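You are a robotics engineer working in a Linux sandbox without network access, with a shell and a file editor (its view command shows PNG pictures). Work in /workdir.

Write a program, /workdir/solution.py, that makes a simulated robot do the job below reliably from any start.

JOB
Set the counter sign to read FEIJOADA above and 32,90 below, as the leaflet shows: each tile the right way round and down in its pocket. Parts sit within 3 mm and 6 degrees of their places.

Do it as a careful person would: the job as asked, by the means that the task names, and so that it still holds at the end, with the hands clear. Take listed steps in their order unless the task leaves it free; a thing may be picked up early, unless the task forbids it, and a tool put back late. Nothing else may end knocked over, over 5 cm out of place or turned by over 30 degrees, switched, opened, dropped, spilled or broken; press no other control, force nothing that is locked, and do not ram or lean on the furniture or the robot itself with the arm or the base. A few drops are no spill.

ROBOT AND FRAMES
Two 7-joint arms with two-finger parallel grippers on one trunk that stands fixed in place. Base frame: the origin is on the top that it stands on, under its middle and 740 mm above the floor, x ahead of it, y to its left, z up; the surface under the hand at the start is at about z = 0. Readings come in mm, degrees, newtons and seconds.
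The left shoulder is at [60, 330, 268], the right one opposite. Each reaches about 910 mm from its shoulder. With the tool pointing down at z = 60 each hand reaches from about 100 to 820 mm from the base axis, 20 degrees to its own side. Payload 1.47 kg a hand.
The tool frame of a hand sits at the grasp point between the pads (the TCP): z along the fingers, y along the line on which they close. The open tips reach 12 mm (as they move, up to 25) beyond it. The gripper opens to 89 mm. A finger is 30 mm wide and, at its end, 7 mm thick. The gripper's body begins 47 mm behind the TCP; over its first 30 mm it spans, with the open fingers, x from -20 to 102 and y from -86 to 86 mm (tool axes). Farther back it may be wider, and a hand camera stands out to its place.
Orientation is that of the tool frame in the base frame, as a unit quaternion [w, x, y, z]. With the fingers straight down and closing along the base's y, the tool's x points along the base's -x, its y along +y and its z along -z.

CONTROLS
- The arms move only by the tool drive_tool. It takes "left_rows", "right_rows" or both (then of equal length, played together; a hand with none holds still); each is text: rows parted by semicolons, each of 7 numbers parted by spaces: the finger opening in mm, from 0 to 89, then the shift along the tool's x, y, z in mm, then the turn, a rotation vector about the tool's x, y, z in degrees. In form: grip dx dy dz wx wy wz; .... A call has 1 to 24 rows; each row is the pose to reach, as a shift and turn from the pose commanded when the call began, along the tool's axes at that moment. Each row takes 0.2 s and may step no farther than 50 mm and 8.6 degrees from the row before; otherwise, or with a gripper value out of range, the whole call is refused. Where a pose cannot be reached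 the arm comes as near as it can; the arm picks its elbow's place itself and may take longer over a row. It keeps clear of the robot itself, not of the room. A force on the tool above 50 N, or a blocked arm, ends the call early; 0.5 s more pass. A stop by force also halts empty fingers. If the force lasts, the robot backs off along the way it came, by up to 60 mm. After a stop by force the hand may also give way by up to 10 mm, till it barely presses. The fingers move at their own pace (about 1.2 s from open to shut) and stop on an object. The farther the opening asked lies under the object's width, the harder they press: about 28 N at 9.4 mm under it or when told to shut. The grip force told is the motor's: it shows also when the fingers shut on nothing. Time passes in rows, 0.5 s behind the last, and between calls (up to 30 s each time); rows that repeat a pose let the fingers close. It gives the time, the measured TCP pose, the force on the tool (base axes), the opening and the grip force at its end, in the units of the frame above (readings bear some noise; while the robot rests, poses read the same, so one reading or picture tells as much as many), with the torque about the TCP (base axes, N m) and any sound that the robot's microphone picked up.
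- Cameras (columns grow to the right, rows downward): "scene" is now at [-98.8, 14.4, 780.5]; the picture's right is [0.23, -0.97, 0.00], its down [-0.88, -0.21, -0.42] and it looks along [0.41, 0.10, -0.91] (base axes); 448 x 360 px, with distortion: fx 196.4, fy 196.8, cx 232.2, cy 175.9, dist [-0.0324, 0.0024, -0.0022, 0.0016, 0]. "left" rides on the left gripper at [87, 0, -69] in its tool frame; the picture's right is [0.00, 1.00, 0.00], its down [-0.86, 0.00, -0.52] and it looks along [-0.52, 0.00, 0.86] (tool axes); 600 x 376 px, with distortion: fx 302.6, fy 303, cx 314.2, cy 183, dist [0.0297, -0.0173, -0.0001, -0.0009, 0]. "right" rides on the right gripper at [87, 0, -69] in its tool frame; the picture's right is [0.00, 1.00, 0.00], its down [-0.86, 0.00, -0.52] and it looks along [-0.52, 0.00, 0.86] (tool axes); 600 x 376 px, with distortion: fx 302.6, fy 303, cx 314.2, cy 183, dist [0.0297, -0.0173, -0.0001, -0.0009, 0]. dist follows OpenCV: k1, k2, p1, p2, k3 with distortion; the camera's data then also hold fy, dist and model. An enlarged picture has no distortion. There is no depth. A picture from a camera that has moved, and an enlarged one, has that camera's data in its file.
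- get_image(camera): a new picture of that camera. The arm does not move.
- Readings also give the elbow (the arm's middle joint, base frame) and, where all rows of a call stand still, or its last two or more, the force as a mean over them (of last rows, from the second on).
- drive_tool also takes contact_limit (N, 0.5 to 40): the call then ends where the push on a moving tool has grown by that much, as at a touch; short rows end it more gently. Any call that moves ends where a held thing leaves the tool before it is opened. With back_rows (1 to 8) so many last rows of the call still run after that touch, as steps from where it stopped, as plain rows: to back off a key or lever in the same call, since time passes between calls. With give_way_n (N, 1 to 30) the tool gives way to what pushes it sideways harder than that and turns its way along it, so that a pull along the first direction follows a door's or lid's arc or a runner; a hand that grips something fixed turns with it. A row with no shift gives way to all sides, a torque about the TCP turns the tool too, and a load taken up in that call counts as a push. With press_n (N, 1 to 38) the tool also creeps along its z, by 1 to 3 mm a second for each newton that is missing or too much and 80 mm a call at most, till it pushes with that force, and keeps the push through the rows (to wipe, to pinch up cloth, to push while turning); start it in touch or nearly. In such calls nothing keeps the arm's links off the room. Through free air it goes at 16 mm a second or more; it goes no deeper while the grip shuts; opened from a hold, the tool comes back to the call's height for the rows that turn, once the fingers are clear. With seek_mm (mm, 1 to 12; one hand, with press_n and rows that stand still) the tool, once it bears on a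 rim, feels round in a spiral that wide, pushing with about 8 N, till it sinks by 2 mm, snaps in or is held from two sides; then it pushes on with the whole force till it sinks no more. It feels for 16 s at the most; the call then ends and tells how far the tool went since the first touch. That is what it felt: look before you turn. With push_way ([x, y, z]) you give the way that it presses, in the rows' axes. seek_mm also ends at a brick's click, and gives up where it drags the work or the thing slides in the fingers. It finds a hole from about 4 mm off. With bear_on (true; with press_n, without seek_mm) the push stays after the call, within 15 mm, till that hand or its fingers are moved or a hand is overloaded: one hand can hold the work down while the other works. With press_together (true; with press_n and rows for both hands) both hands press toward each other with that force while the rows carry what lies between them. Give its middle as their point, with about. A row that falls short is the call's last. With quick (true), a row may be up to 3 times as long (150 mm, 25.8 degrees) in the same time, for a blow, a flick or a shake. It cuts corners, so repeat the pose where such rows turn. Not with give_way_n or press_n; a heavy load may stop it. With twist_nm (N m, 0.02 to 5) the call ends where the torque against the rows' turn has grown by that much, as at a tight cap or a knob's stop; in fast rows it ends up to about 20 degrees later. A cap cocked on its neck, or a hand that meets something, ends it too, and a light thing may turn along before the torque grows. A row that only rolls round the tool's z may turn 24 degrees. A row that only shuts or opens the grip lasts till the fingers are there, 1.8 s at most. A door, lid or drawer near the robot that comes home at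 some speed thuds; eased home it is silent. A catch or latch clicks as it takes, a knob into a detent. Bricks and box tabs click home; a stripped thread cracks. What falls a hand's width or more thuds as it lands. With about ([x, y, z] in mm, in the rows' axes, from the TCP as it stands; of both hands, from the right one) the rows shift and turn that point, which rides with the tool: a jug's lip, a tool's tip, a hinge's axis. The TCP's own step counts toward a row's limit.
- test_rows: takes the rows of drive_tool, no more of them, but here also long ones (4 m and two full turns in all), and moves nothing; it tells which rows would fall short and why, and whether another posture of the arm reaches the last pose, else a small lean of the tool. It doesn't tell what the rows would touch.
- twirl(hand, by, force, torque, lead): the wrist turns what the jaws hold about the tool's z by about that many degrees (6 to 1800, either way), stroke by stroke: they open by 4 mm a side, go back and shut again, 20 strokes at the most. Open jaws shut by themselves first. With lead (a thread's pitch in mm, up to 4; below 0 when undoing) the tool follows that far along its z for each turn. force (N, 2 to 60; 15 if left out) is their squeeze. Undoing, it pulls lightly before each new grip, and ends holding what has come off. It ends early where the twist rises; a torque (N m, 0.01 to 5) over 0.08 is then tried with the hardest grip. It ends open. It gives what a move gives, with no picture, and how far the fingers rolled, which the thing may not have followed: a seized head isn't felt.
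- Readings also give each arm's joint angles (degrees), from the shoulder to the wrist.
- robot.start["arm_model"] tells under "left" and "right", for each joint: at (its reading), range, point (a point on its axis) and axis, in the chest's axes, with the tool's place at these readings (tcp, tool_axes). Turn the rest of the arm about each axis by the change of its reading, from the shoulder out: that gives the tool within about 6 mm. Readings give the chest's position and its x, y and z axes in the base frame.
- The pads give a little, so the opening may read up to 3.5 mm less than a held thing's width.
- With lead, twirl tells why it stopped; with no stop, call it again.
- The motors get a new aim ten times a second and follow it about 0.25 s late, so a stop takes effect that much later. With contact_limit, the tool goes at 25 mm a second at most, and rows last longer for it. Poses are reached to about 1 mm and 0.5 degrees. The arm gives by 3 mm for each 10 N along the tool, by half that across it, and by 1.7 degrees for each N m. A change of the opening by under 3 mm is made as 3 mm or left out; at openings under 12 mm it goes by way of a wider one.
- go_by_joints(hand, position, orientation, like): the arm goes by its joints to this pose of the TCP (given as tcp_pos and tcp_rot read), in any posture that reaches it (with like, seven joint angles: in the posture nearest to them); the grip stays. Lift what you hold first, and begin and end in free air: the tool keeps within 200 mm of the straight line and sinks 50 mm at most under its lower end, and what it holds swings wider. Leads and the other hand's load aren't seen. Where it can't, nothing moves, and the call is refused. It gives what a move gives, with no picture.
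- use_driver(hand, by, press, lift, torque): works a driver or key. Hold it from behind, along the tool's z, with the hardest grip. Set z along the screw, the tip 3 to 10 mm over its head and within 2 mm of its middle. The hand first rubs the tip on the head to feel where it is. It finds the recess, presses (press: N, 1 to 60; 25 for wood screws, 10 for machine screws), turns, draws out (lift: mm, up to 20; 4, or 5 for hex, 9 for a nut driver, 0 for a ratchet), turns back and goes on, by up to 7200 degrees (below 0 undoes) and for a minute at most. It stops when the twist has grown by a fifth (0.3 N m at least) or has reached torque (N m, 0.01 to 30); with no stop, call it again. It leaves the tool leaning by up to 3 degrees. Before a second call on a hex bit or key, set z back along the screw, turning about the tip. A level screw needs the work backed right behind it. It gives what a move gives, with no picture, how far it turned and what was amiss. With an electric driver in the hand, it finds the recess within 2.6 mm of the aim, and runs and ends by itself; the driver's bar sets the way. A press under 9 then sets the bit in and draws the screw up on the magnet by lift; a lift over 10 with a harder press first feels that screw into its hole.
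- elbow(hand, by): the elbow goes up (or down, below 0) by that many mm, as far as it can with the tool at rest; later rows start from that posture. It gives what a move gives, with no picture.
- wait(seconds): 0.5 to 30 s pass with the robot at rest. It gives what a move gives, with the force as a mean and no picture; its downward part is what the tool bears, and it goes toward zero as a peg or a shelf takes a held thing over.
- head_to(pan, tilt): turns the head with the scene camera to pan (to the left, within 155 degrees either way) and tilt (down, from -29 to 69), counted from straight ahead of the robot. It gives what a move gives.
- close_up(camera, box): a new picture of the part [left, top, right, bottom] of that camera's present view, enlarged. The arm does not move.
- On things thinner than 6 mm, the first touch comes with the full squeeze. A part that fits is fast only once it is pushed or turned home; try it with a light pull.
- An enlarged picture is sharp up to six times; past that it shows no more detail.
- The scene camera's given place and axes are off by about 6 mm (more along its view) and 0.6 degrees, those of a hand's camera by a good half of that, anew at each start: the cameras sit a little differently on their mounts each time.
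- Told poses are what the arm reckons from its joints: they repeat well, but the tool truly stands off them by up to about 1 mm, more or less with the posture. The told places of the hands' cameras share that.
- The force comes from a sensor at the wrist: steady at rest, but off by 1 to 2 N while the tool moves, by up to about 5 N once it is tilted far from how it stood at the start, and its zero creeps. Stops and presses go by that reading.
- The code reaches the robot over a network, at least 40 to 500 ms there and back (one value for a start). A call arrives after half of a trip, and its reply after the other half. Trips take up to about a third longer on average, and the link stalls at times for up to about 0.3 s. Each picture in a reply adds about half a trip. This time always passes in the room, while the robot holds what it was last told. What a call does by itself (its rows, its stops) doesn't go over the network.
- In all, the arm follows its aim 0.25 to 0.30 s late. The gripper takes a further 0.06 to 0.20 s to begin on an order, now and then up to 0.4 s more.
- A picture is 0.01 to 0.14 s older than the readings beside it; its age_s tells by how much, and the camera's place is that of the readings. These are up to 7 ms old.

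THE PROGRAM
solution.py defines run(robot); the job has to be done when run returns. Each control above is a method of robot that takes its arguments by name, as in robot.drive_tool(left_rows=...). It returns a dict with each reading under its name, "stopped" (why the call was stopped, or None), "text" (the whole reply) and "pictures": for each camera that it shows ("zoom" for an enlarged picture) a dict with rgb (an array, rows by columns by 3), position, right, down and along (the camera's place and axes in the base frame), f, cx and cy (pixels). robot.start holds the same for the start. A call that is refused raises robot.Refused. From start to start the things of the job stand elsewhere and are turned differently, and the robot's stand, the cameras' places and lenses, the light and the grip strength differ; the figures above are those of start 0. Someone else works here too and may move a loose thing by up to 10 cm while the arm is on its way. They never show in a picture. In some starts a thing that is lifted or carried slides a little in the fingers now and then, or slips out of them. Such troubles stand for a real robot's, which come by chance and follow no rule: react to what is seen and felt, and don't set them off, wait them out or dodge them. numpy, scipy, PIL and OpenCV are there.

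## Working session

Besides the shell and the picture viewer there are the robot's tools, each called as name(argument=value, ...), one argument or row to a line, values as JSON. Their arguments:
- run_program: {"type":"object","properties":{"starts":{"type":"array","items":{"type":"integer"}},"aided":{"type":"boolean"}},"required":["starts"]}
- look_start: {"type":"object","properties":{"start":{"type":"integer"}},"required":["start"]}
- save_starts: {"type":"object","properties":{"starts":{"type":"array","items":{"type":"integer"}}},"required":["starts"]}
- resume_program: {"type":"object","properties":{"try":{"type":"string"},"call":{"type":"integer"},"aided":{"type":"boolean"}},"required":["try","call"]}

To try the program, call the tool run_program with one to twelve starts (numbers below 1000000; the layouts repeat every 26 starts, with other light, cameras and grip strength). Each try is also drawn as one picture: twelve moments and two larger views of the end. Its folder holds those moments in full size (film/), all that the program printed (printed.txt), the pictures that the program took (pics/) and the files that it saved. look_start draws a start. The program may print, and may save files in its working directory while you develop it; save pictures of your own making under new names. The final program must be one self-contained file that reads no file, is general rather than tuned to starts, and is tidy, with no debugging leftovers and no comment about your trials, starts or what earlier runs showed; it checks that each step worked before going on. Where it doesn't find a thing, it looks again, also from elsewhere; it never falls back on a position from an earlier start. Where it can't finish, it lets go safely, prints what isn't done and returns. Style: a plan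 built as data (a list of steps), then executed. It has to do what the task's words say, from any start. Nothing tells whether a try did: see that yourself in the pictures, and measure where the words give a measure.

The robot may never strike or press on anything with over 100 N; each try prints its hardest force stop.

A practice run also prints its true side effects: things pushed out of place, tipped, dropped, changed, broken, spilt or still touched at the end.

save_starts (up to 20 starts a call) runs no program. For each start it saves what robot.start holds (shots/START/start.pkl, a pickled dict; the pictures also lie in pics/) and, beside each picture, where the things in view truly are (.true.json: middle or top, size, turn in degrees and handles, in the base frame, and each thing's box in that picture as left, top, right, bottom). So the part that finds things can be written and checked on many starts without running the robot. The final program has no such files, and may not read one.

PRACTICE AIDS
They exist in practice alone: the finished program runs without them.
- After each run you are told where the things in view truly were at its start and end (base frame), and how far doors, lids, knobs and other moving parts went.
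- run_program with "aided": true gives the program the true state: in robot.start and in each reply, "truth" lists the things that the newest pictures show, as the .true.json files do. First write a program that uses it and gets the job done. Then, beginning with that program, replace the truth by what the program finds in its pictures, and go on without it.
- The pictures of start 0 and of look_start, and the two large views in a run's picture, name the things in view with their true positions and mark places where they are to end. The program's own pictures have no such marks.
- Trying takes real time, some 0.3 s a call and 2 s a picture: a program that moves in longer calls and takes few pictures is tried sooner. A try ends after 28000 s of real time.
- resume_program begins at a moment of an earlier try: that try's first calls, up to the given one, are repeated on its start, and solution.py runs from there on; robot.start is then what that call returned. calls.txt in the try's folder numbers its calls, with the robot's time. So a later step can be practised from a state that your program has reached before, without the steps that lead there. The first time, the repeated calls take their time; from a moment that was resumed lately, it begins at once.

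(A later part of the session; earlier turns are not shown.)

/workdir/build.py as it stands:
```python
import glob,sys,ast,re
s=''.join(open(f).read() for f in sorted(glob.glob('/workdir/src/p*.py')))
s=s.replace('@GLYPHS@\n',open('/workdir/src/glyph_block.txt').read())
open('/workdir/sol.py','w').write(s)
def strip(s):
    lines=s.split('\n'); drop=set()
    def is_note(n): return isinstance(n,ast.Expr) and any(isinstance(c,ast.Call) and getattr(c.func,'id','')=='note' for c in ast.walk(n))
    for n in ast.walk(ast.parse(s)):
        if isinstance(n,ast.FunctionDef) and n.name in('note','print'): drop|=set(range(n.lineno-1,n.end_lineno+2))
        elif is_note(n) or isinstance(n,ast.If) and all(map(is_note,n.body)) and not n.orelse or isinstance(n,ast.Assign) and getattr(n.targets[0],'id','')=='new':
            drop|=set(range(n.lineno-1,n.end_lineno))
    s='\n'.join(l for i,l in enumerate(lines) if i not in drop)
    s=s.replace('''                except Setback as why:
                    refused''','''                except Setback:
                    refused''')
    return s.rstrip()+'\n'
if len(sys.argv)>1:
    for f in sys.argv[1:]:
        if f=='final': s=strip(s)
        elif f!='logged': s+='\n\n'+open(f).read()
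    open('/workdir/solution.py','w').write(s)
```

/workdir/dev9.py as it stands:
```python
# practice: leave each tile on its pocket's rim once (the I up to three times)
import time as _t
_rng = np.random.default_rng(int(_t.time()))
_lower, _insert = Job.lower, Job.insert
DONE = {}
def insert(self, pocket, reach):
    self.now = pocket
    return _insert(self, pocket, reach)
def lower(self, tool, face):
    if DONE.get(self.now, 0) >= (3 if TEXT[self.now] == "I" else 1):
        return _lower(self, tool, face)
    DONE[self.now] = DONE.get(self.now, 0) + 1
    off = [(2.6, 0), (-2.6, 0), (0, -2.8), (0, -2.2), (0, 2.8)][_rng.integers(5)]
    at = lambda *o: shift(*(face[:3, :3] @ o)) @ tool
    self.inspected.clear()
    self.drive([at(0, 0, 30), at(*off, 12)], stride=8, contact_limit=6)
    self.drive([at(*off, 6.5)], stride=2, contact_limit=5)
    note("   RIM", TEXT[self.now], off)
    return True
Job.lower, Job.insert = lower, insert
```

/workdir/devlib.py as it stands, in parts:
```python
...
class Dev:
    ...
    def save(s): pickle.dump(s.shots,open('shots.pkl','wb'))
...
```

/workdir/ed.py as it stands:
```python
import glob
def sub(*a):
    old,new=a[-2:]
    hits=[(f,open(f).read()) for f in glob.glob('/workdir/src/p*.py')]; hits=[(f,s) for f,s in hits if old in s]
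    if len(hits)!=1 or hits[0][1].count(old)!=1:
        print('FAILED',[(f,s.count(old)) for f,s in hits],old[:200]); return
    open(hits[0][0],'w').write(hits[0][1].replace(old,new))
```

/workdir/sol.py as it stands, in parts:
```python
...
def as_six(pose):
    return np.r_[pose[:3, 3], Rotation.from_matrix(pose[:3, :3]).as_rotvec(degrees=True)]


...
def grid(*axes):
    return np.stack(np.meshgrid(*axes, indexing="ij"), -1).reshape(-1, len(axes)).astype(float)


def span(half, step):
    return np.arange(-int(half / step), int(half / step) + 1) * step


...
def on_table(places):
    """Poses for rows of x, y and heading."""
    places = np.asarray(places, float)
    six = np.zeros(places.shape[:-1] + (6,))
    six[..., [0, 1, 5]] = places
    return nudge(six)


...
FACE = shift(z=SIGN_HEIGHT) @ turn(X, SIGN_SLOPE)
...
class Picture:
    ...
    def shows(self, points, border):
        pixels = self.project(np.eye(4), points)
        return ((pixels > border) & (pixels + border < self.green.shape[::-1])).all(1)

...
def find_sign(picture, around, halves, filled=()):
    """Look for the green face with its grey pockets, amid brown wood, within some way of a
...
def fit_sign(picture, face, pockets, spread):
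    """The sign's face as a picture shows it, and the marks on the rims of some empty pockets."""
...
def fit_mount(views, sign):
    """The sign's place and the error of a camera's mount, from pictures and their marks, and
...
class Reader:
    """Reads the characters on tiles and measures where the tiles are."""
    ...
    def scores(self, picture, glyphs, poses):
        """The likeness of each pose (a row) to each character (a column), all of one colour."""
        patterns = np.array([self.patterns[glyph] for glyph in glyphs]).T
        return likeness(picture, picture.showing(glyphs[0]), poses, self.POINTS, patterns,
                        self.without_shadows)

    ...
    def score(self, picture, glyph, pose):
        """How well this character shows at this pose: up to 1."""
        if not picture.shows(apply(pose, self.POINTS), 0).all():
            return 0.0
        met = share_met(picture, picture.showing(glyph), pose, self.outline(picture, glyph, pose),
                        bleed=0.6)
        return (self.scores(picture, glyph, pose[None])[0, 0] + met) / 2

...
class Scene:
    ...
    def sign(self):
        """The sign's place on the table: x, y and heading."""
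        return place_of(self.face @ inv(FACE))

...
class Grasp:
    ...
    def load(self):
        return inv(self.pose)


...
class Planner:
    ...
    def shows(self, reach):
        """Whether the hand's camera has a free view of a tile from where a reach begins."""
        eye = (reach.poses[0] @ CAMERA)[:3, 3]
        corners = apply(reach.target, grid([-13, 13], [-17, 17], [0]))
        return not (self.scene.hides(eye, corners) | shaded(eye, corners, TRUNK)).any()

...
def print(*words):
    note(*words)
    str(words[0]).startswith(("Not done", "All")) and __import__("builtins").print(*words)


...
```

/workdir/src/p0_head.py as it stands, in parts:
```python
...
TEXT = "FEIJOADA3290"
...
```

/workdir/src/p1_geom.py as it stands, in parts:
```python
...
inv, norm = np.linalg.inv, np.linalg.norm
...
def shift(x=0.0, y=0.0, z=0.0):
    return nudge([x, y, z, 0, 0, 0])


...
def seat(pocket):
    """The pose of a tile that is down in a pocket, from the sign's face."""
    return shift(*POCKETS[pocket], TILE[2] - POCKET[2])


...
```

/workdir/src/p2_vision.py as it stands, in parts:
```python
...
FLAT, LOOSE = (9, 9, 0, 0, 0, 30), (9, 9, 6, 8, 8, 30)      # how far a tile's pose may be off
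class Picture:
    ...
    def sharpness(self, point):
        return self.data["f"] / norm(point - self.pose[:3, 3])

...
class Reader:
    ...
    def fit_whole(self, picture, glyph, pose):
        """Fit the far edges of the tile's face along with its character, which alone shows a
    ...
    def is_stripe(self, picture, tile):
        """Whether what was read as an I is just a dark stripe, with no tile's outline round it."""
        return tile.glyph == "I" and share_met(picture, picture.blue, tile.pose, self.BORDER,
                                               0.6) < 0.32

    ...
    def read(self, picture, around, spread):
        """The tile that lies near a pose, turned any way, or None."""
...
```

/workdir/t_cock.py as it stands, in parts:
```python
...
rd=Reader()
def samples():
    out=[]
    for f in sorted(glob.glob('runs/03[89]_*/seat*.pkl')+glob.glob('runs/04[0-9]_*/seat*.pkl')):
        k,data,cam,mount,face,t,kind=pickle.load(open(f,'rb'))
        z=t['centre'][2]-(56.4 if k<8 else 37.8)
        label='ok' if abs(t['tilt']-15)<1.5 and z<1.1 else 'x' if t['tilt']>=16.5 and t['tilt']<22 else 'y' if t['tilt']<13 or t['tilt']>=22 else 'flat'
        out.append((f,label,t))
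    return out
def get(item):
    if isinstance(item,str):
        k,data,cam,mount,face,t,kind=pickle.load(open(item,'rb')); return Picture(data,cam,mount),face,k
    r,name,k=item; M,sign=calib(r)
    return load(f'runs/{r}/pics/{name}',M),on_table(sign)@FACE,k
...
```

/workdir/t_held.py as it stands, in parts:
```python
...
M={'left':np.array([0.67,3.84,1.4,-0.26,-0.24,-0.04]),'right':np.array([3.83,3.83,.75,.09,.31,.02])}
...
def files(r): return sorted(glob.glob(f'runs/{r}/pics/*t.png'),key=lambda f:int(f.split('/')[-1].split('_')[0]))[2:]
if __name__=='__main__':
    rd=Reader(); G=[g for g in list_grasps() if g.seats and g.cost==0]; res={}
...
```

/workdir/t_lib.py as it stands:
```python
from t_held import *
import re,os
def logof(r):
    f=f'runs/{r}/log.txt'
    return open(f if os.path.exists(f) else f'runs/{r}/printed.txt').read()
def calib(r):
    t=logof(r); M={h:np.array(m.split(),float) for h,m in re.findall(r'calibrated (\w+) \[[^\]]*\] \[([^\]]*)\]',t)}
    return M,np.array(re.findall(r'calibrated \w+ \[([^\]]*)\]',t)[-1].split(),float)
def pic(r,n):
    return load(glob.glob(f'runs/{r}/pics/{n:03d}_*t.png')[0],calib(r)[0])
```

```bash
cd /workdir && cat > t_cock4.py <<'E'
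from t_cock import *
np.set_printoptions(precision=1)
res={}
for f,l,t in samples():
    p,face,k=get(f)
    if p.sharpness((face@seat(k))[:3,3])<.9: continue
    around=face@seat(k)@shift(z=3)
    for rep in range(1):
        tile=rd.read(p,around,LOOSE)
        if not tile or tile.glyph!=TEXT[k]: res.setdefault(('miss',TEXT[k]=='I'),[]).append(0); continue
        w=rd.fit_whole(p,tile.glyph,tile.pose); w2=rd.fit_whole(p,tile.glyph,w)
        dy=t['centre'][1]-(face@seat(k))[1,3]
        def err(q):
            n=(inv(face)@q)[:3,2]
            if l=='ok': true=[0,0,1]
            elif l=='x': true=[np.sign(dy)*.2,0,.98]
            elif l=='y': true=[0,.17*np.sign(15-t['tilt']),.985]
            else: return np.nan
            return np.degrees(np.arccos(min(n@true/norm(true),1)))
        if l!='flat': res.setdefault((l,tile.glyph=='I'),[]).append([err(tile.pose),err(w),err(w2)])
for k,v in sorted(res.items()):
    v=np.array(v); print(k,len(v),*([np.percentile(v[:,j],[50,90,100]) for j in range(3)] if v.ndim>1 else []))
E
python3 t_cock4.py
```

```text
('miss', False) 37
('miss', True) 4
('ok', False) 117 [ 1.7  6.5 11.1] [1.2 2.3 3.2] [1.1 2.1 3.2]
('ok', True) 54 [ 6.8 11.6 14. ] [1.  2.5 3.6] [1.1 1.8 2.7]
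('x', False) 50 [ 1.7  7.6 23.8] [ 2.1  3.2 24.7] [ 2.   3.4 24.7]
('x', True) 45 [ 4. 12. 28.] [ 2.1  3.5 28.2] [2.1 3.  5. ]
('y', False) 42 [ 3.3 12.3 18.4] [2.1 3.4 4.1] [2.4 3.6 4.2]
('y', True) 23 [ 5.4 11.3 13.6] [2.  3.2 3.7] [1.9 2.8 2.9]
```

```bash
cd /workdir && python3 - <<'E'
from ed import sub
sub('''                        and not self.is_stripe(picture, tile)):
                    best, best_score = tile, score
        return best
''','''                        and not self.is_stripe(picture, tile)):
                    best, best_score = tile, score
        if best and spread == LOOSE:
            best.pose = self.fit_whole(picture, best.glyph, best.pose)
        return best
''')
E
grep -n "reader.read(\|def read" src/*.py; rm -rf src_v9 && cp -r src src_v9 && python3 build.py dev9.py
```

```text
src/p2_vision.py:344:    def read(self, picture, around, spread):
src/p6_job.py:142:        def read(plane, spots, spread, is_open):
src/p6_job.py:144:                add(reader.read(picture, shift(*(spot - plane[:3, 3])) @ plane, spread))
src/p6_job.py:151:                add(reader.read(picture, tile.pose, LOOSE))
```

run_program(
  starts=[4,21],
)

```text
start 4: the program ran to its end; ended at 744 s after 516 calls; force stops 0; side effects: none; picture: runs/041_start4/film.png
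truly, at the start (base frame, mm): letter f tile middle [524.0, -288.0, 9.0], turned -129.0 degrees; letter e tile middle [132.0, -101.0, 9.0], turned 105.0 degrees; letter i tile middle [564.0, 317.0, 9.0], turned -5.0 degrees; letter j tile middle [243.0, 308.0, 9.0], turned -96.0 degrees; letter o tile middle [358.0, -223.0, 9.0], turned -63.0 degrees; letter a tile middle [328.0, 315.0, 9.0], turned -168.0 degrees; letter d tile middle [350.0, -471.0, 9.0], turned -121.0 degrees; figure three tile middle [124.0, 208.0, 9.0], turned 130.0 degrees; figure two tile middle [400.0, -320.0, 9.0], turned 173.0 degrees; figure nine tile middle [275.0, -227.0, 9.0], turned -86.0 degrees; figure zero tile middle [502.0, 441.0, 9.0], turned -110.0 degrees; sign leaflet middle [575.0, -18.0, 133.0], turned -92.0 degrees; counter sign middle [306.0, 50.0, 36.0], turned -90.0 degrees; letter r tile middle [420.0, 300.0, 9.0], turned -93.0 degrees
truly, at the end (base frame, mm): letter f tile middle [327.0, 190.0, 57.0], turned -90.0 degrees; letter e tile middle [326.0, 151.0, 56.0], turned -90.0 degrees; letter i tile middle [326.0, 110.0, 56.0], turned -90.0 degrees; letter j tile middle [326.0, 70.0, 56.0], turned -90.0 degrees; letter o tile middle [326.0, 30.0, 56.0], turned 90.0 degrees; letter a tile middle [326.0, -10.0, 56.0], turned -90.0 degrees; letter d tile middle [326.0, -50.0, 56.0], turned -90.0 degrees; letter a tile middle [326.0, -90.0, 56.0], turned -90.0 degrees; figure three tile middle [257.0, 90.0, 38.0], turned -90.0 degrees; figure two tile middle [257.0, 50.0, 38.0], turned -90.0 degrees; figure nine tile middle [257.0, -6.0, 38.0], turned -89.0 degrees; figure zero tile middle [257.0, -46.0, 38.0], turned 90.0 degrees
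All tiles are set.

start 21: the program ran to its end; ended at 1176 s after 674 calls; force stops 0; side effects: none; picture: runs/041_start21/film.png
truly, at the start (base frame, mm): letter f tile middle [436.0, 52.0, 9.0], turned -81.0 degrees; letter e tile middle [170.0, 140.0, 9.0], turned -61.0 degrees; letter i tile middle [406.0, 633.0, 9.0], turned 72.0 degrees; letter j tile middle [301.0, 506.0, 9.0], turned 126.0 degrees; letter o tile middle [267.0, 26.0, 9.0], turned -128.0 degrees; letter d tile middle [371.0, -230.0, 9.0], turned 72.0 degrees; letter a tile middle [277.0, -136.0, 9.0], turned -31.0 degrees; figure two tile middle [382.0, -114.0, 9.0], turned -16.0 degrees; figure nine tile middle [124.0, 40.0, 9.0], turned 99.0 degrees; figure zero tile middle [418.0, 696.0, 9.0], turned -112.0 degrees; counter sign middle [306.0, 250.0, 36.0], turned -90.0 degrees; sign leaflet middle [580.0, 355.0, 133.0], turned -97.0 degrees
truly, at the end (base frame, mm): letter f tile middle [326.0, 390.0, 56.0], turned -90.0 degrees; letter e tile middle [326.0, 350.0, 56.0], turned -90.0 degrees; letter i tile middle [326.0, 310.0, 56.0], turned 90.0 degrees; letter j tile middle [326.0, 270.0, 56.0], turned -90.0 degrees; letter o tile middle [326.0, 230.0, 56.0], turned -90.0 degrees; letter a tile middle [326.0, 190.0, 56.0], turned -90.0 degrees; letter d tile middle [326.0, 150.0, 56.0], turned -90.0 degrees; letter a tile middle [327.0, 110.0, 57.0], turned -90.0 degrees; figure three tile middle [257.0, 290.0, 38.0], turned -90.0 degrees; figure two tile middle [257.0, 250.0, 38.0], turned -90.0 degrees; figure nine tile middle [257.0, 194.0, 38.0], turned -90.0 degrees; figure zero tile middle [257.0, 154.0, 38.0], turned 90.0 degrees
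All tiles are set.
```

```bash
cd /workdir && for s in 4 21; do f=runs/041_start$s/log.txt; echo "$s rim $(grep -c RIM $f) caught $(grep -c 'does not sit' $f) takes-after-inspect $(sed -n '/^  inspect/,$p' $f | grep -c '^  take') order $(grep '^  take' $f | awk '{print $2}' | uniq | tr -d '\n')"; grep -E "^set" $f | grep -v "does not sit" | cut -c1-80 | sort | uniq -c; done; python3 build.py final && cp solution.py final_v9.py && md5sum solution.py && diff final_v8.py solution.py | grep -c '^[<>]'; awk 'length>100' solution.py | wc -l; grep -nE "note\(|log\.txt|pickle|truth|__import__" solution.py; rm -f log.txt
```

```text
4 rim 12 caught 8 takes-after-inspect 0 order FEIJOADA3290
      1 set the 0: the tile needs another grasp
21 rim 14 caught 12 takes-after-inspect 0 order FEIJOADA3290
      1 set the 9: the 9 slipped out of the fingers
      4 set the I: the tile needs another grasp
b680b772b6ba89890b274cf290393a0d  solution.py
14
0
```

run_program(
  starts=[114,115,116,117,118,119,120,121,122,123,124,139],
)

```text
start 114: the program ran to its end; ended at 671 s after 450 calls; force stops 0; side effects: none; picture: runs/042_start114/film.png
truly, at the start (base frame, mm): letter f tile middle [462.0, -196.0, 9.0], turned -116.0 degrees; letter e tile middle [144.0, -17.0, 9.0], turned 70.0 degrees; letter i tile middle [493.0, 513.0, 9.0], turned -131.0 degrees; letter j tile middle [346.0, 397.0, 9.0], turned 8.0 degrees; letter o tile middle [402.0, -81.0, 9.0], turned 170.0 degrees; letter d tile middle [271.0, -288.0, 9.0], turned -65.0 degrees; letter a tile middle [240.0, -218.0, 9.0], turned 98.0 degrees; figure three tile middle [181.0, 412.0, 9.0], turned -51.0 degrees; figure two tile middle [315.0, -136.0, 9.0], turned 23.0 degrees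; figure nine tile middle [111.0, -219.0, 9.0], turned -56.0 degrees; figure zero tile middle [355.0, 641.0, 9.0], turned 94.0 degrees; sign leaflet middle [597.0, 165.0, 133.0], turned -81.0 degrees; counter sign middle [306.0, 150.0, 36.0], turned -90.0 degrees; letter r tile middle [420.0, 400.0, 9.0], turned -93.0 degrees; figure five tile middle [335.0, 480.0, 9.0], turned -83.0 degrees
truly, at the end (base frame, mm): letter f tile middle [326.0, 289.0, 56.0], turned -90.0 degrees; letter e tile middle [327.0, 250.0, 57.0], turned -90.0 degrees; letter i tile middle [326.0, 210.0, 56.0], turned -90.0 degrees; letter j tile middle [326.0, 170.0, 57.0], turned -90.0 degrees; letter o tile middle [326.0, 130.0, 56.0], turned -90.0 degrees; letter a tile middle [327.0, 90.0, 57.0], turned -90.0 degrees; letter d tile middle [326.0, 50.0, 57.0], turned -90.0 degrees; letter a tile middle [326.0, 10.0, 56.0], turned -90.0 degrees; figure three tile middle [257.0, 190.0, 38.0], turned -90.0 degrees; figure two tile middle [257.0, 150.0, 38.0], turned -90.0 degrees; figure nine tile middle [257.0, 94.0, 38.0], turned -90.0 degrees; figure zero tile middle [257.0, 54.0, 38.0], turned 90.0 degrees
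set the D: the D slipped out of the fingers
set the 0: the fingers did not get hold of the tile
set the 0: the tile did not go down into its pocket
All tiles are set.

start 115: the program ran to its end; ended at 629 s after 402 calls; force stops 0; side effects: none; picture: runs/042_start115/film.png
truly, at the start (base frame, mm): letter f tile middle [444.0, -129.0, 9.0], turned -78.0 degrees; letter e tile middle [210.0, -71.0, 9.0], turned -1.0 degrees; letter i tile middle [570.0, 481.0, 9.0], turned -26.0 degrees; letter j tile middle [351.0, 413.0, 9.0], turned -78.0 degrees; letter o tile middle [286.0, -96.0, 9.0], turned -176.0 degrees; letter d tile middle [346.0, -224.0, 9.0], turned 90.0 degrees; letter a tile middle [179.0, -295.0, 9.0], turned -135.0 degrees; figure three tile middle [231.0, 380.0, 9.0], turned -147.0 degrees; figure two tile middle [352.0, -123.0, 9.0], turned -85.0 degrees; figure nine tile middle [202.0, -187.0, 9.0], turned -15.0 degrees; figure zero tile middle [237.0, 497.0, 9.0], turned 94.0 degrees; sign leaflet middle [607.0, 130.0, 133.0], turned -96.0 degrees; counter sign middle [306.0, 150.0, 36.0], turned -90.0 degrees; letter r tile middle [420.0, 400.0, 9.0], turned -93.0 degrees; figure five tile middle [335.0, 480.0, 9.0], turned -83.0 degrees
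truly, at the end (base frame, mm): letter f tile middle [327.0, 290.0, 57.0], turned -90.0 degrees; letter e tile middle [326.0, 250.0, 57.0], turned -90.0 degrees; letter i tile middle [326.0, 210.0, 56.0], turned -90.0 degrees; letter j tile middle [327.0, 170.0, 57.0], turned -90.0 degrees; letter o tile middle [327.0, 130.0, 57.0], turned 90.0 degrees; letter a tile middle [326.0, 90.0, 56.0], turned -90.0 degrees; letter d tile middle [327.0, 50.0, 57.0], turned -90.0 degrees; letter a tile middle [326.0, 10.0, 56.0], turned -90.0 degrees; figure three tile middle [257.0, 190.0, 38.0], turned -90.0 degrees; figure two tile middle [257.0, 150.0, 38.0], turned -90.0 degrees; figure nine tile middle [257.0, 94.0, 38.0], turned -90.0 degrees; figure zero tile middle [258.0, 54.0, 38.0], turned 90.0 degrees
set the E: the tile was not where it had been seen
set the E: the tile was not where it had been seen
set the E: the tile was not where it had been seen
set the I: the tile did not go down into its pocket
the left arm found no clear way
All tiles are set.

start 116: the program ran to its end; ended at 1050 s after 596 calls; force stops 0; side effects: none; picture: runs/042_start116/film.png
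truly, at the start (base frame, mm): letter f tile middle [491.0, -152.0, 9.0], turned -1.0 degrees; letter e tile middle [150.0, -71.0, 9.0], turned 43.0 degrees; letter i tile middle [412.0, 394.0, 9.0], turned -149.0 degrees; letter j tile middle [342.0, 308.0, 9.0], turned -9.0 degrees; letter o tile middle [339.0, -218.0, 9.0], turned -166.0 degrees; letter a tile middle [220.0, 334.0, 9.0], turned 99.0 degrees; letter d tile middle [359.0, -383.0, 9.0], turned -112.0 degrees; letter a tile middle [259.0, -220.0, 9.0], turned 68.0 degrees; figure three tile middle [62.0, 245.0, 9.0], turned 1.0 degrees; figure two tile middle [442.0, -213.0, 9.0], turned -10.0 degrees; figure nine tile middle [176.0, -177.0, 9.0], turned -74.0 degrees; figure zero tile middle [406.0, 482.0, 9.0], turned 9.0 degrees; counter sign middle [306.0, 50.0, 36.0], turned -90.0 degrees; sign leaflet middle [607.0, 143.0, 133.0], turned -99.0 degrees
truly, at the end (base frame, mm): letter f tile middle [326.0, 190.0, 56.0], turned -90.0 degrees; letter e tile middle [327.0, 150.0, 57.0], turned -90.0 degrees; letter i tile middle [326.0, 110.0, 56.0], turned -90.0 degrees; letter j tile middle [327.0, 69.0, 57.0], turned -90.0 degrees; letter o tile middle [327.0, 29.0, 57.0], turned -90.0 degrees; letter a tile middle [327.0, -10.0, 57.0], turned -90.0 degrees; letter d tile middle [326.0, -50.0, 56.0], turned -90.0 degrees; letter a tile middle [326.0, -90.0, 57.0], turned -90.0 degrees; figure three tile middle [257.0, 90.0, 38.0], turned -90.0 degrees; figure two tile middle [257.0, 50.0, 38.0], turned -90.0 degrees; figure nine tile middle [257.0, -6.0, 38.0], turned -90.0 degrees; figure zero tile middle [257.0, -46.0, 38.0], turned -90.0 degrees
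set the E: the E slipped out of the fingers
the left arm found no clear way
the right arm found no clear way
the left arm found no clear way
set the E: the tile was not where it had been seen
set the I: the fingers did not get hold of the tile
the right arm found no clear way
set the 3: the tile did not go down into its pocket
set the 2: the 2 slipped out of the fingers
All tiles are set.

start 117: the program ran to its end; ended at 596 s after 363 calls; force stops 0; side effects: none; picture: runs/042_start117/film.png
truly, at the start (base frame, mm): letter f tile middle [492.0, -315.0, 9.0], turned 164.0 degrees; letter e tile middle [237.0, -195.0, 9.0], turned 79.0 degrees; letter i tile middle [556.0, 312.0, 9.0], turned 50.0 degrees; letter j tile middle [278.0, 281.0, 9.0], turned -30.0 degrees; letter o tile middle [367.0, -205.0, 9.0], turned 118.0 degrees; letter a tile middle [194.0, 330.0, 9.0], turned -1.0 degrees; letter d tile middle [350.0, -446.0, 9.0], turned 117.0 degrees; letter a tile middle [278.0, -348.0, 9.0], turned -85.0 degrees; figure three tile middle [97.0, 157.0, 9.0], turned 38.0 degrees; figure two tile middle [401.0, -287.0, 9.0], turned -12.0 degrees; figure nine tile middle [173.0, -311.0, 9.0], turned 157.0 degrees; figure zero tile middle [397.0, 443.0, 9.0], turned -80.0 degrees; sign leaflet middle [569.0, -1.0, 133.0], turned -84.0 degrees; counter sign middle [306.0, 50.0, 36.0], turned -90.0 degrees; letter r tile middle [420.0, 300.0, 9.0], turned -93.0 degrees
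truly, at the end (base frame, mm): letter f tile middle [326.0, 190.0, 56.0], turned -90.0 degrees; letter e tile middle [326.0, 150.0, 56.0], turned -90.0 degrees; letter i tile middle [327.0, 110.0, 57.0], turned -90.0 degrees; letter j tile middle [326.0, 70.0, 56.0], turned -90.0 degrees; letter o tile middle [327.0, 30.0, 57.0], turned 90.0 degrees; letter a tile middle [326.0, -10.0, 56.0], turned -90.0 degrees; letter d tile middle [326.0, -50.0, 56.0], turned -90.0 degrees; letter a tile middle [327.0, -90.0, 57.0], turned -90.0 degrees; figure three tile middle [257.0, 90.0, 38.0], turned -90.0 degrees; figure two tile middle [257.0, 50.0, 38.0], turned -90.0 degrees; figure nine tile middle [257.0, -6.0, 38.0], turned -90.0 degrees; figure zero tile middle [258.0, -46.0, 38.0], turned 90.0 degrees
All tiles are set.

start 118: the program ran to its end; ended at 915 s after 462 calls; force stops 0; side effects: none; picture: runs/042_start118/film.png
truly, at the start (base frame, mm): letter f tile middle [367.0, -129.0, 9.0], turned 141.0 degrees; letter e tile middle [98.0, -16.0, 9.0], turned 105.0 degrees; letter i tile middle [402.0, 599.0, 9.0], turned -108.0 degrees; letter j tile middle [324.0, 520.0, 9.0], turned 177.0 degrees; letter o tile middle [308.0, -28.0, 9.0], turned 52.0 degrees; letter d tile middle [453.0, -255.0, 9.0], turned 127.0 degrees; letter a tile middle [346.0, -231.0, 9.0], turned -125.0 degrees; figure two tile middle [377.0, 11.0, 9.0], turned -79.0 degrees; figure nine tile middle [224.0, -97.0, 9.0], turned 100.0 degrees; counter sign middle [306.0, 250.0, 36.0], turned -90.0 degrees; sign leaflet middle [571.0, 157.0, 133.0], turned -102.0 degrees; letter r tile middle [420.0, 500.0, 9.0], turned -93.0 degrees
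truly, at the end (base frame, mm): letter f tile middle [326.0, 390.0, 57.0], turned -90.0 degrees; letter e tile middle [326.0, 350.0, 57.0], turned -90.0 degrees; letter i tile middle [327.0, 310.0, 57.0], turned -90.0 degrees; letter j tile middle [326.0, 270.0, 57.0], turned -90.0 degrees; letter o tile middle [327.0, 230.0, 57.0], turned -90.0 degrees; letter a tile middle [326.0, 190.0, 56.0], turned -90.0 degrees; letter d tile middle [326.0, 150.0, 56.0], turned -90.0 degrees; letter a tile middle [327.0, 110.0, 57.0], turned -90.0 degrees; figure three tile middle [257.0, 290.0, 38.0], turned -90.0 degrees; figure two tile middle [257.0, 250.0, 38.0], turned -90.0 degrees; figure nine tile middle [257.0, 194.0, 38.0], turned -90.0 degrees; figure zero tile middle [257.0, 154.0, 38.0], turned 90.0 degrees
set the E: the fingers did not get hold of the tile
set the A: the A slipped out of the fingers
set the 0: the 0 slipped out of the fingers
All tiles are set.

start 119: the program ran to its end; ended at 738 s after 458 calls; force stops 0; side effects: none; picture: runs/042_start119/film.png
truly, at the start (base frame, mm): letter f tile middle [536.0, -282.0, 9.0], turned 94.0 degrees; letter e tile middle [182.0, -177.0, 9.0], turned -57.0 degrees; letter i tile middle [488.0, 465.0, 9.0], turned -122.0 degrees; letter j tile middle [347.0, 309.0, 9.0], turned -121.0 degrees; letter o tile middle [482.0, -145.0, 9.0], turned -106.0 degrees; letter d tile middle [298.0, -341.0, 9.0], turned -2.0 degrees; letter a tile middle [226.0, -337.0, 9.0], turned -49.0 degrees; figure three tile middle [164.0, 196.0, 9.0], turned 121.0 degrees; figure two tile middle [298.0, -172.0, 9.0], turned -15.0 degrees; figure nine tile middle [130.0, -257.0, 9.0],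 turned 7.0 degrees; figure zero tile middle [355.0, 488.0, 9.0], turned -84.0 degrees; sign leaflet middle [577.0, 166.0, 133.0], turned -89.0 degrees; counter sign middle [306.0, 50.0, 36.0], turned -90.0 degrees; letter r tile middle [420.0, 300.0, 9.0], turned -93.0 degrees; figure five tile middle [335.0, 380.0, 9.0], turned -83.0 degrees
truly, at the end (base frame, mm): letter f tile middle [326.0, 190.0, 56.0], turned -91.0 degrees; letter e tile middle [326.0, 150.0, 56.0], turned -90.0 degrees; letter i tile middle [327.0, 110.0, 57.0], turned 91.0 degrees; letter j tile middle [327.0, 70.0, 57.0], turned -89.0 degrees; letter o tile middle [327.0, 30.0, 57.0], turned -90.0 degrees; letter a tile middle [326.0, -10.0, 56.0], turned -90.0 degrees; letter d tile middle [327.0, -50.0, 57.0], turned -90.0 degrees; letter a tile middle [327.0, -90.0, 57.0], turned -90.0 degrees; figure three tile middle [257.0, 90.0, 38.0], turned -90.0 degrees; figure two tile middle [257.0, 50.0, 38.0], turned -90.0 degrees; figure nine tile middle [257.0, -6.0, 38.0], turned -90.0 degrees; figure zero tile middle [258.0, -46.0, 38.0], turned 90.0 degrees
the left arm found no clear way
set the 9: the fingers did not get hold of the tile
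All tiles are set.

start 120: the program ran to its end; ended at 722 s after 418 calls; force stops 0; side effects: none; picture: runs/042_start120/film.png
truly, at the start (base frame, mm): letter f tile middle [408.0, -265.0, 9.0], turned -8.0 degrees; letter e tile middle [295.0, -188.0, 9.0], turned 58.0 degrees; letter i tile middle [418.0, 368.0, 9.0], turned 106.0 degrees; letter j tile middle [321.0, 309.0, 9.0], turned 97.0 degrees; letter o tile middle [441.0, -99.0, 9.0], turned -34.0 degrees; letter a tile middle [261.0, 352.0, 9.0], turned -180.0 degrees; letter d tile middle [458.0, -332.0, 9.0], turned -115.0 degrees; figure three tile middle [157.0, 223.0, 9.0], turned 119.0 degrees; figure two tile middle [257.0, -314.0, 9.0], turned 79.0 degrees; figure nine tile middle [163.0, -224.0, 9.0], turned -106.0 degrees; figure zero tile middle [391.0, 500.0, 9.0], turned -92.0 degrees; counter sign middle [306.0, 50.0, 36.0], turned -90.0 degrees; sign leaflet middle [597.0, 39.0, 133.0], turned -95.0 degrees; letter r tile middle [420.0, 300.0, 9.0], turned -93.0 degrees; figure five tile middle [335.0, 380.0, 9.0], turned -83.0 degrees
truly, at the end (base frame, mm): letter f tile middle [326.0, 190.0, 56.0], turned -90.0 degrees; letter e tile middle [326.0, 150.0, 56.0], turned -90.0 degrees; letter i tile middle [326.0, 110.0, 57.0], turned -90.0 degrees; letter j tile middle [326.0, 70.0, 56.0], turned -90.0 degrees; letter o tile middle [326.0, 30.0, 56.0], turned 90.0 degrees; letter a tile middle [327.0, -10.0, 57.0], turned -89.0 degrees; letter d tile middle [326.0, -50.0, 56.0], turned -90.0 degrees; letter a tile middle [326.0, -90.0, 56.0], turned -90.0 degrees; figure three tile middle [257.0, 90.0, 38.0], turned -90.0 degrees; figure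 two tile middle [257.0, 50.0, 38.0], turned -90.0 degrees; figure nine tile middle [257.0, -6.0, 38.0], turned -90.0 degrees; figure zero tile middle [257.0, -46.0, 38.0], turned 90.0 degrees
set the F: the F slipped out of the fingers
set the I: the I slipped out of the fingers
the left arm was stopped on its way: stopped (left hand): the held thing left the tool; the commanded pose is now the measured one
set the O: the tile did not go down into its pocket
All tiles are set.

start 121: the program ran to its end; ended at 625 s after 377 calls; force stops 0; side effects: none; picture: runs/042_start121/film.png
truly, at the start (base frame, mm): letter f tile middle [428.0, -170.0, 9.0], turned 129.0 degrees; letter e tile middle [299.0, -88.0, 9.0], turned -105.0 degrees; letter i tile middle [556.0, 506.0, 9.0], turned -134.0 degrees; letter j tile middle [294.0, 375.0, 9.0], turned 71.0 degrees; letter o tile middle [467.0, -71.0, 9.0], turned -2.0 degrees; letter a tile middle [248.0, 447.0, 9.0], turned -88.0 degrees; letter d tile middle [412.0, -314.0, 9.0], turned 61.0 degrees; letter a tile middle [177.0, -307.0, 9.0], turned 165.0 degrees; figure three tile middle [162.0, 401.0, 9.0], turned -77.0 degrees; figure two tile middle [237.0, -189.0, 9.0], turned 39.0 degrees; figure nine tile middle [171.0, -222.0, 9.0], turned -148.0 degrees; figure zero tile middle [301.0, 641.0, 9.0], turned -58.0 degrees; counter sign middle [306.0, 150.0, 36.0], turned -90.0 degrees; sign leaflet middle [590.0, 187.0, 133.0], turned -92.0 degrees; letter r tile middle [420.0, 400.0, 9.0], turned -93.0 degrees
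truly, at the end (base frame, mm): letter f tile middle [327.0, 290.0, 57.0], turned -90.0 degrees; letter e tile middle [327.0, 250.0, 57.0], turned -90.0 degrees; letter i tile middle [327.0, 210.0, 57.0], turned -90.0 degrees; letter j tile middle [327.0, 170.0, 57.0], turned -90.0 degrees; letter o tile middle [327.0, 130.0, 57.0], turned 90.0 degrees; letter a tile middle [326.0, 90.0, 56.0], turned -90.0 degrees; letter d tile middle [327.0, 50.0, 57.0], turned -90.0 degrees; letter a tile middle [327.0, 10.0, 57.0], turned -90.0 degrees; figure three tile middle [257.0, 190.0, 38.0], turned -90.0 degrees; figure two tile middle [257.0, 150.0, 38.0], turned -90.0 degrees; figure nine tile middle [258.0, 94.0, 38.0], turned -90.0 degrees; figure zero tile middle [257.0, 54.0, 38.0], turned -90.0 degrees
the right arm found no clear way
the left arm found no clear way
set the A: the fingers did not get hold of the tile
All tiles are set.

start 122: the program ran to its end; ended at 726 s after 418 calls; force stops 0; side effects: none; picture: runs/042_start122/film.png
truly, at the start (base frame, mm): letter f tile middle [359.0, -130.0, 9.0], turned 142.0 degrees; letter e tile middle [100.0, -134.0, 9.0], turned -61.0 degrees; letter i tile middle [367.0, 461.0, 9.0], turned 43.0 degrees; letter j tile middle [266.0, 393.0, 9.0], turned -131.0 degrees; letter o tile middle [214.0, -98.0, 9.0], turned 159.0 degrees; letter d tile middle [339.0, -306.0, 9.0], turned -37.0 degrees; letter a tile middle [218.0, -335.0, 9.0], turned -87.0 degrees; figure three tile middle [187.0, 392.0, 9.0], turned -116.0 degrees; figure two tile middle [267.0, -239.0, 9.0], turned -138.0 degrees; figure nine tile middle [182.0, -270.0, 9.0], turned 155.0 degrees; figure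 zero tile middle [294.0, 577.0, 9.0], turned -15.0 degrees; sign leaflet middle [551.0, 87.0, 133.0], turned -78.0 degrees; counter sign middle [256.0, 150.0, 36.0], turned -90.0 degrees; letter r tile middle [370.0, 400.0, 9.0], turned -93.0 degrees
truly, at the end (base frame, mm): letter f tile middle [277.0, 290.0, 57.0], turned -90.0 degrees; letter e tile middle [277.0, 250.0, 57.0], turned -90.0 degrees; letter i tile middle [277.0, 210.0, 57.0], turned -90.0 degrees; letter j tile middle [276.0, 170.0, 56.0], turned -90.0 degrees; letter o tile middle [277.0, 130.0, 57.0], turned 90.0 degrees; letter a tile middle [276.0, 90.0, 56.0], turned -90.0 degrees; letter d tile middle [276.0, 50.0, 56.0], turned -90.0 degrees; letter a tile middle [277.0, 10.0, 57.0], turned -90.0 degrees; figure three tile middle [207.0, 190.0, 38.0], turned -90.0 degrees; figure two tile middle [207.0, 150.0, 38.0], turned -90.0 degrees; figure nine tile middle [207.0, 94.0, 38.0], turned -90.0 degrees; figure zero tile middle [208.0, 54.0, 38.0], turned -90.0 degrees
set the A: the fingers did not get hold of the tile
All tiles are set.

start 123: the program ran to its end; ended at 575 s after 379 calls; force stops 0; side effects: none; picture: runs/042_start123/film.png
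truly, at the start (base frame, mm): letter f tile middle [449.0, -230.0, 9.0], turned 153.0 degrees; letter e tile middle [148.0, -2.0, 9.0], turned 1.0 degrees; letter i tile middle [494.0, 528.0, 9.0], turned 5.0 degrees; letter j tile middle [337.0, 401.0, 9.0], turned -168.0 degrees; letter o tile middle [426.0, -77.0, 9.0], turned 75.0 degrees; letter d tile middle [315.0, -284.0, 9.0], turned -129.0 degrees; letter a tile middle [111.0, -205.0, 9.0], turned 86.0 degrees; figure three tile middle [169.0, 381.0, 9.0], turned -108.0 degrees; figure two tile middle [316.0, -78.0, 9.0], turned 5.0 degrees; figure nine tile middle [168.0, -73.0, 9.0], turned 172.0 degrees; figure zero tile middle [501.0, 616.0, 9.0], turned 102.0 degrees; sign leaflet middle [585.0, 202.0, 133.0], turned -91.0 degrees; counter sign middle [306.0, 150.0, 36.0], turned -90.0 degrees; letter r tile middle [420.0, 400.0, 9.0], turned -93.0 degrees; figure five tile middle [335.0, 480.0, 9.0], turned -83.0 degrees
truly, at the end (base frame, mm): letter f tile middle [327.0, 290.0, 57.0], turned -90.0 degrees; letter e tile middle [327.0, 250.0, 57.0], turned -90.0 degrees; letter i tile middle [327.0, 210.0, 57.0], turned -90.0 degrees; letter j tile middle [327.0, 170.0, 57.0], turned -90.0 degrees; letter o tile middle [327.0, 130.0, 57.0], turned -90.0 degrees; letter a tile middle [327.0, 90.0, 57.0], turned -90.0 degrees; letter d tile middle [327.0, 50.0, 57.0], turned -90.0 degrees; letter a tile middle [327.0, 10.0, 57.0], turned -90.0 degrees; figure three tile middle [257.0, 190.0, 38.0], turned -90.0 degrees; figure two tile middle [258.0, 149.0, 38.0], turned -90.0 degrees; figure nine tile middle [258.0, 93.0, 38.0], turned -90.0 degrees; figure zero tile middle [257.0, 54.0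, 38.0], turned 90.0 degrees
the right arm found no clear way
set the A: the tile does not lie well in the fingers
All tiles are set.

start 124: the program ran to its end; ended at 842 s after 459 calls; force stops 0; side effects: none; picture: runs/042_start124/film.png
truly, at the start (base frame, mm): letter f tile middle [486.0, 6.0, 9.0], turned -32.0 degrees; letter e tile middle [11.0, 233.0, 9.0], turned -32.0 degrees; letter i tile middle [455.0, 673.0, 9.0], turned -102.0 degrees; letter o tile middle [230.0, 35.0, 9.0], turned -171.0 degrees; letter d tile middle [352.0, -85.0, 9.0], turned -13.0 degrees; letter a tile middle [219.0, -87.0, 9.0], turned 26.0 degrees; figure two tile middle [166.0, 9.0, 9.0], turned 34.0 degrees; figure nine tile middle [31.0, 88.0, 9.0], turned -45.0 degrees; figure zero tile middle [375.0, 632.0, 9.0], turned -64.0 degrees; sign leaflet middle [526.0, 280.0, 133.0], turned -105.0 degrees; letter r tile middle [370.0, 550.0, 9.0], turned -93.0 degrees; counter sign middle [256.0, 300.0, 36.0], turned -90.0 degrees; figure five tile middle [285.0, 630.0, 9.0], turned -83.0 degrees
truly, at the end (base frame, mm): letter f tile middle [276.0, 440.0, 56.0], turned -90.0 degrees; letter e tile middle [276.0, 400.0, 56.0], turned -90.0 degrees; letter i tile middle [277.0, 360.0, 57.0], turned -90.0 degrees; letter j tile middle [276.0, 320.0, 56.0], turned -90.0 degrees; letter o tile middle [276.0, 280.0, 56.0], turned 90.0 degrees; letter a tile middle [276.0, 240.0, 56.0], turned -90.0 degrees; letter d tile middle [276.0, 200.0, 56.0], turned -90.0 degrees; letter a tile middle [276.0, 160.0, 56.0], turned -90.0 degrees; figure three tile middle [207.0, 340.0, 38.0], turned -90.0 degrees; figure two tile middle [207.0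, 300.0, 38.0], turned -90.0 degrees; figure nine tile middle [207.0, 244.0, 38.0], turned -90.0 degrees; figure zero tile middle [207.0, 204.0, 38.0], turned 90.0 degrees
set the F: the fingers did not get hold of the tile
set the F: the tile does not sit in its pocket
set the 3: the arm can't go in this way
set the 2: the tile did not go down into its pocket
All tiles are set.

start 139: the program ran to its end; ended at 713 s after 417 calls; force stops 0; side effects: none; picture: runs/042_start139/film.png
truly, at the start (base frame, mm): letter f tile middle [423.0, -507.0, 9.0], turned 99.0 degrees; letter e tile middle [176.0, -332.0, 9.0], turned 93.0 degrees; letter i tile middle [557.0, 221.0, 9.0], turned 168.0 degrees; letter j tile middle [266.0, 125.0, 9.0], turned 62.0 degrees; letter o tile middle [314.0, -357.0, 9.0], turned -4.0 degrees; letter a tile middle [70.0, 116.0, 9.0], turned 148.0 degrees; letter d tile middle [254.0, -571.0, 9.0], turned 53.0 degrees; letter a tile middle [74.0, -485.0, 9.0], turned -114.0 degrees; figure three tile middle [109.0, 2.0, 9.0], turned -41.0 degrees; figure two tile middle [338.0, -476.0, 9.0], turned -150.0 degrees; figure nine tile middle [230.0, -405.0, 9.0], turned 24.0 degrees; figure zero tile middle [380.0, 289.0, 9.0], turned 5.0 degrees; sign leaflet middle [538.0, -193.0, 133.0], turned -106.0 degrees; counter sign middle [256.0, -100.0, 36.0], turned -90.0 degrees; letter r tile middle [370.0, 150.0, 9.0], turned -93.0 degrees
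truly, at the end (base frame, mm): letter f tile middle [277.0, 40.0, 57.0], turned -90.0 degrees; letter e tile middle [276.0, 0.0, 56.0], turned -90.0 degrees; letter i tile middle [276.0, -40.0, 57.0], turned 90.0 degrees; letter j tile middle [277.0, -80.0, 57.0], turned -90.0 degrees; letter o tile middle [276.0, -120.0, 56.0], turned 90.0 degrees; letter a tile middle [276.0, -160.0, 56.0], turned -90.0 degrees; letter d tile middle [276.0, -200.0, 56.0], turned -90.0 degrees; letter a tile middle [276.0, -240.0, 56.0], turned -90.0 degrees; figure three tile middle [207.0, -60.0, 38.0], turned -90.0 degrees; figure two tile middle [207.0, -100.0, 38.0], turned -90.0 degrees; figure nine tile middle [207.0, -156.0, 38.0], turned -90.0 degrees; figure zero tile middle [207.0, -196.0, 38.0], turned -90.0 degrees
set the 9: the right arm found no clear way
All tiles are set.
```

```bash
cd /workdir && cat > t_order.py <<'E'
from t_held import *
from builtins import print
import sol,os
from multiprocessing import Pool
sol.note=lambda *a:None
rd=Reader()
def work(r):
    F=files(r); M={}
    sp=load(sorted(glob.glob(f'runs/{r}/pics/*scene.png'))[1],{}); s0,_=find_sign(sp,(320,0,-90),(220,520,45))
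    for h in('right','left'):
        views=[]
        for f in [f for f in F[:6] if h in f][:3]:
            p=load(f,{}); s,_=find_sign(p,s0,(120,120,45)); _,m=fit_sign(p,on_table(s)@FACE,range(12),(6,6,6,1,1,1))
            if len(m)>60: views.append((p,m)); found=s
        sign,M[h],_=fit_mount(views,found)
    face=on_table(sign)@FACE; first,bad={},{}
    for n,f in enumerate(F):
        p=load(f,M)
        for k in range(12):
            g,place=TEXT[k],face@seat(k)
            if p.sharpness(place[:3,3])<1.2 or not p.shows(place[None,:3,3],10): continue
            poses=place@on_table(grid(span(6,1.5),span(6,1.5),[0])); s=rd.scores(p,g,poses)
            if s.max()<.6: continue
            q=rd.fit_whole(p,g,poses[s.argmax()]); six=as_six(inv(place)@q)
            if rd.score(p,g,q)>.9:
                if six[2]<1.5 and norm(six[3:])<5: first.setdefault(k,n)
                elif k in first: bad.setdefault(k,[]).append((os.path.basename(f)[:3],round(six[2],1),round(norm(six[3:]),1)))
    t=[first.get(k,-1) for k in range(12)]
    return r,'in order' if min(t)>0 and all(np.diff(t)>0) else 'CHECK',t,{TEXT[k]:[tuple(map(str,x)) for x in v] for k,v in bad.items()}
if __name__=='__main__':
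    with Pool(2) as pool:
        for x in pool.map(work,[d.split('/')[1] for d in sorted(glob.glob(f'runs/{sys.argv[1]}_*'))]): print(*x)
E
OMP_NUM_THREADS=1 OPENBLAS_NUM_THREADS=1 python3 t_order.py 042; OMP_NUM_THREADS=1 OPENBLAS_NUM_THREADS=1 python3 t_order.py 037 | tail -1 | cut -c1-200; rm -f log.txt
python3 -c "
from PIL import Image
W=Image.new('RGB',(1280,1200))
for i,s in enumerate((116,120)): W.paste(Image.open(f'runs/042_start{s}/film.png').crop((0,0,1280,600)),(0,600*i))
W.save('m042.png')"
```

```text
042_start114 in order [11, 14, 18, 21, 24, 27, 34, 37, 40, 43, 46, 55] {}
042_start115 in order [8, 17, 23, 26, 29, 35, 38, 41, 44, 47, 50, 53] {}
042_start116 in order [12, 46, 51, 54, 57, 60, 63, 66, 72, 77, 80, 83] {}
042_start117 in order [13, 16, 19, 22, 25, 28, 31, 34, 37, 40, 43, 46] {}
042_start118 in order [10, 16, 24, 27, 30, 35, 44, 47, 50, 53, 56, 63] {}
042_start119 in order [11, 14, 17, 20, 23, 29, 32, 35, 38, 43, 49, 52] {}
042_start120 in order [10, 13, 20, 23, 28, 31, 34, 37, 40, 43, 46, 49] {}
042_start121 in order [8, 11, 18, 21, 24, 28, 31, 36, 39, 42, 45, 48] {}
042_start122 in order [8, 13, 16, 19, 22, 33, 36, 42, 45, 48, 51, 54] {}
042_start123 in order [12, 15, 20, 23, 26, 29, 32, 38, 41, 44, 47, 50] {}
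042_start124 in order [15, 19, 22, 25, 28, 31, 34, 37, 41, 46, 50, 53] {}
042_start139 in order [12, 16, 19, 22, 25, 28, 31, 34, 37, 40, 45, 48] {}
037_start113 CHECK [14, 18, 21, 24, 27, 30, 33, 61, 40, 43, 46, 49] {}
```

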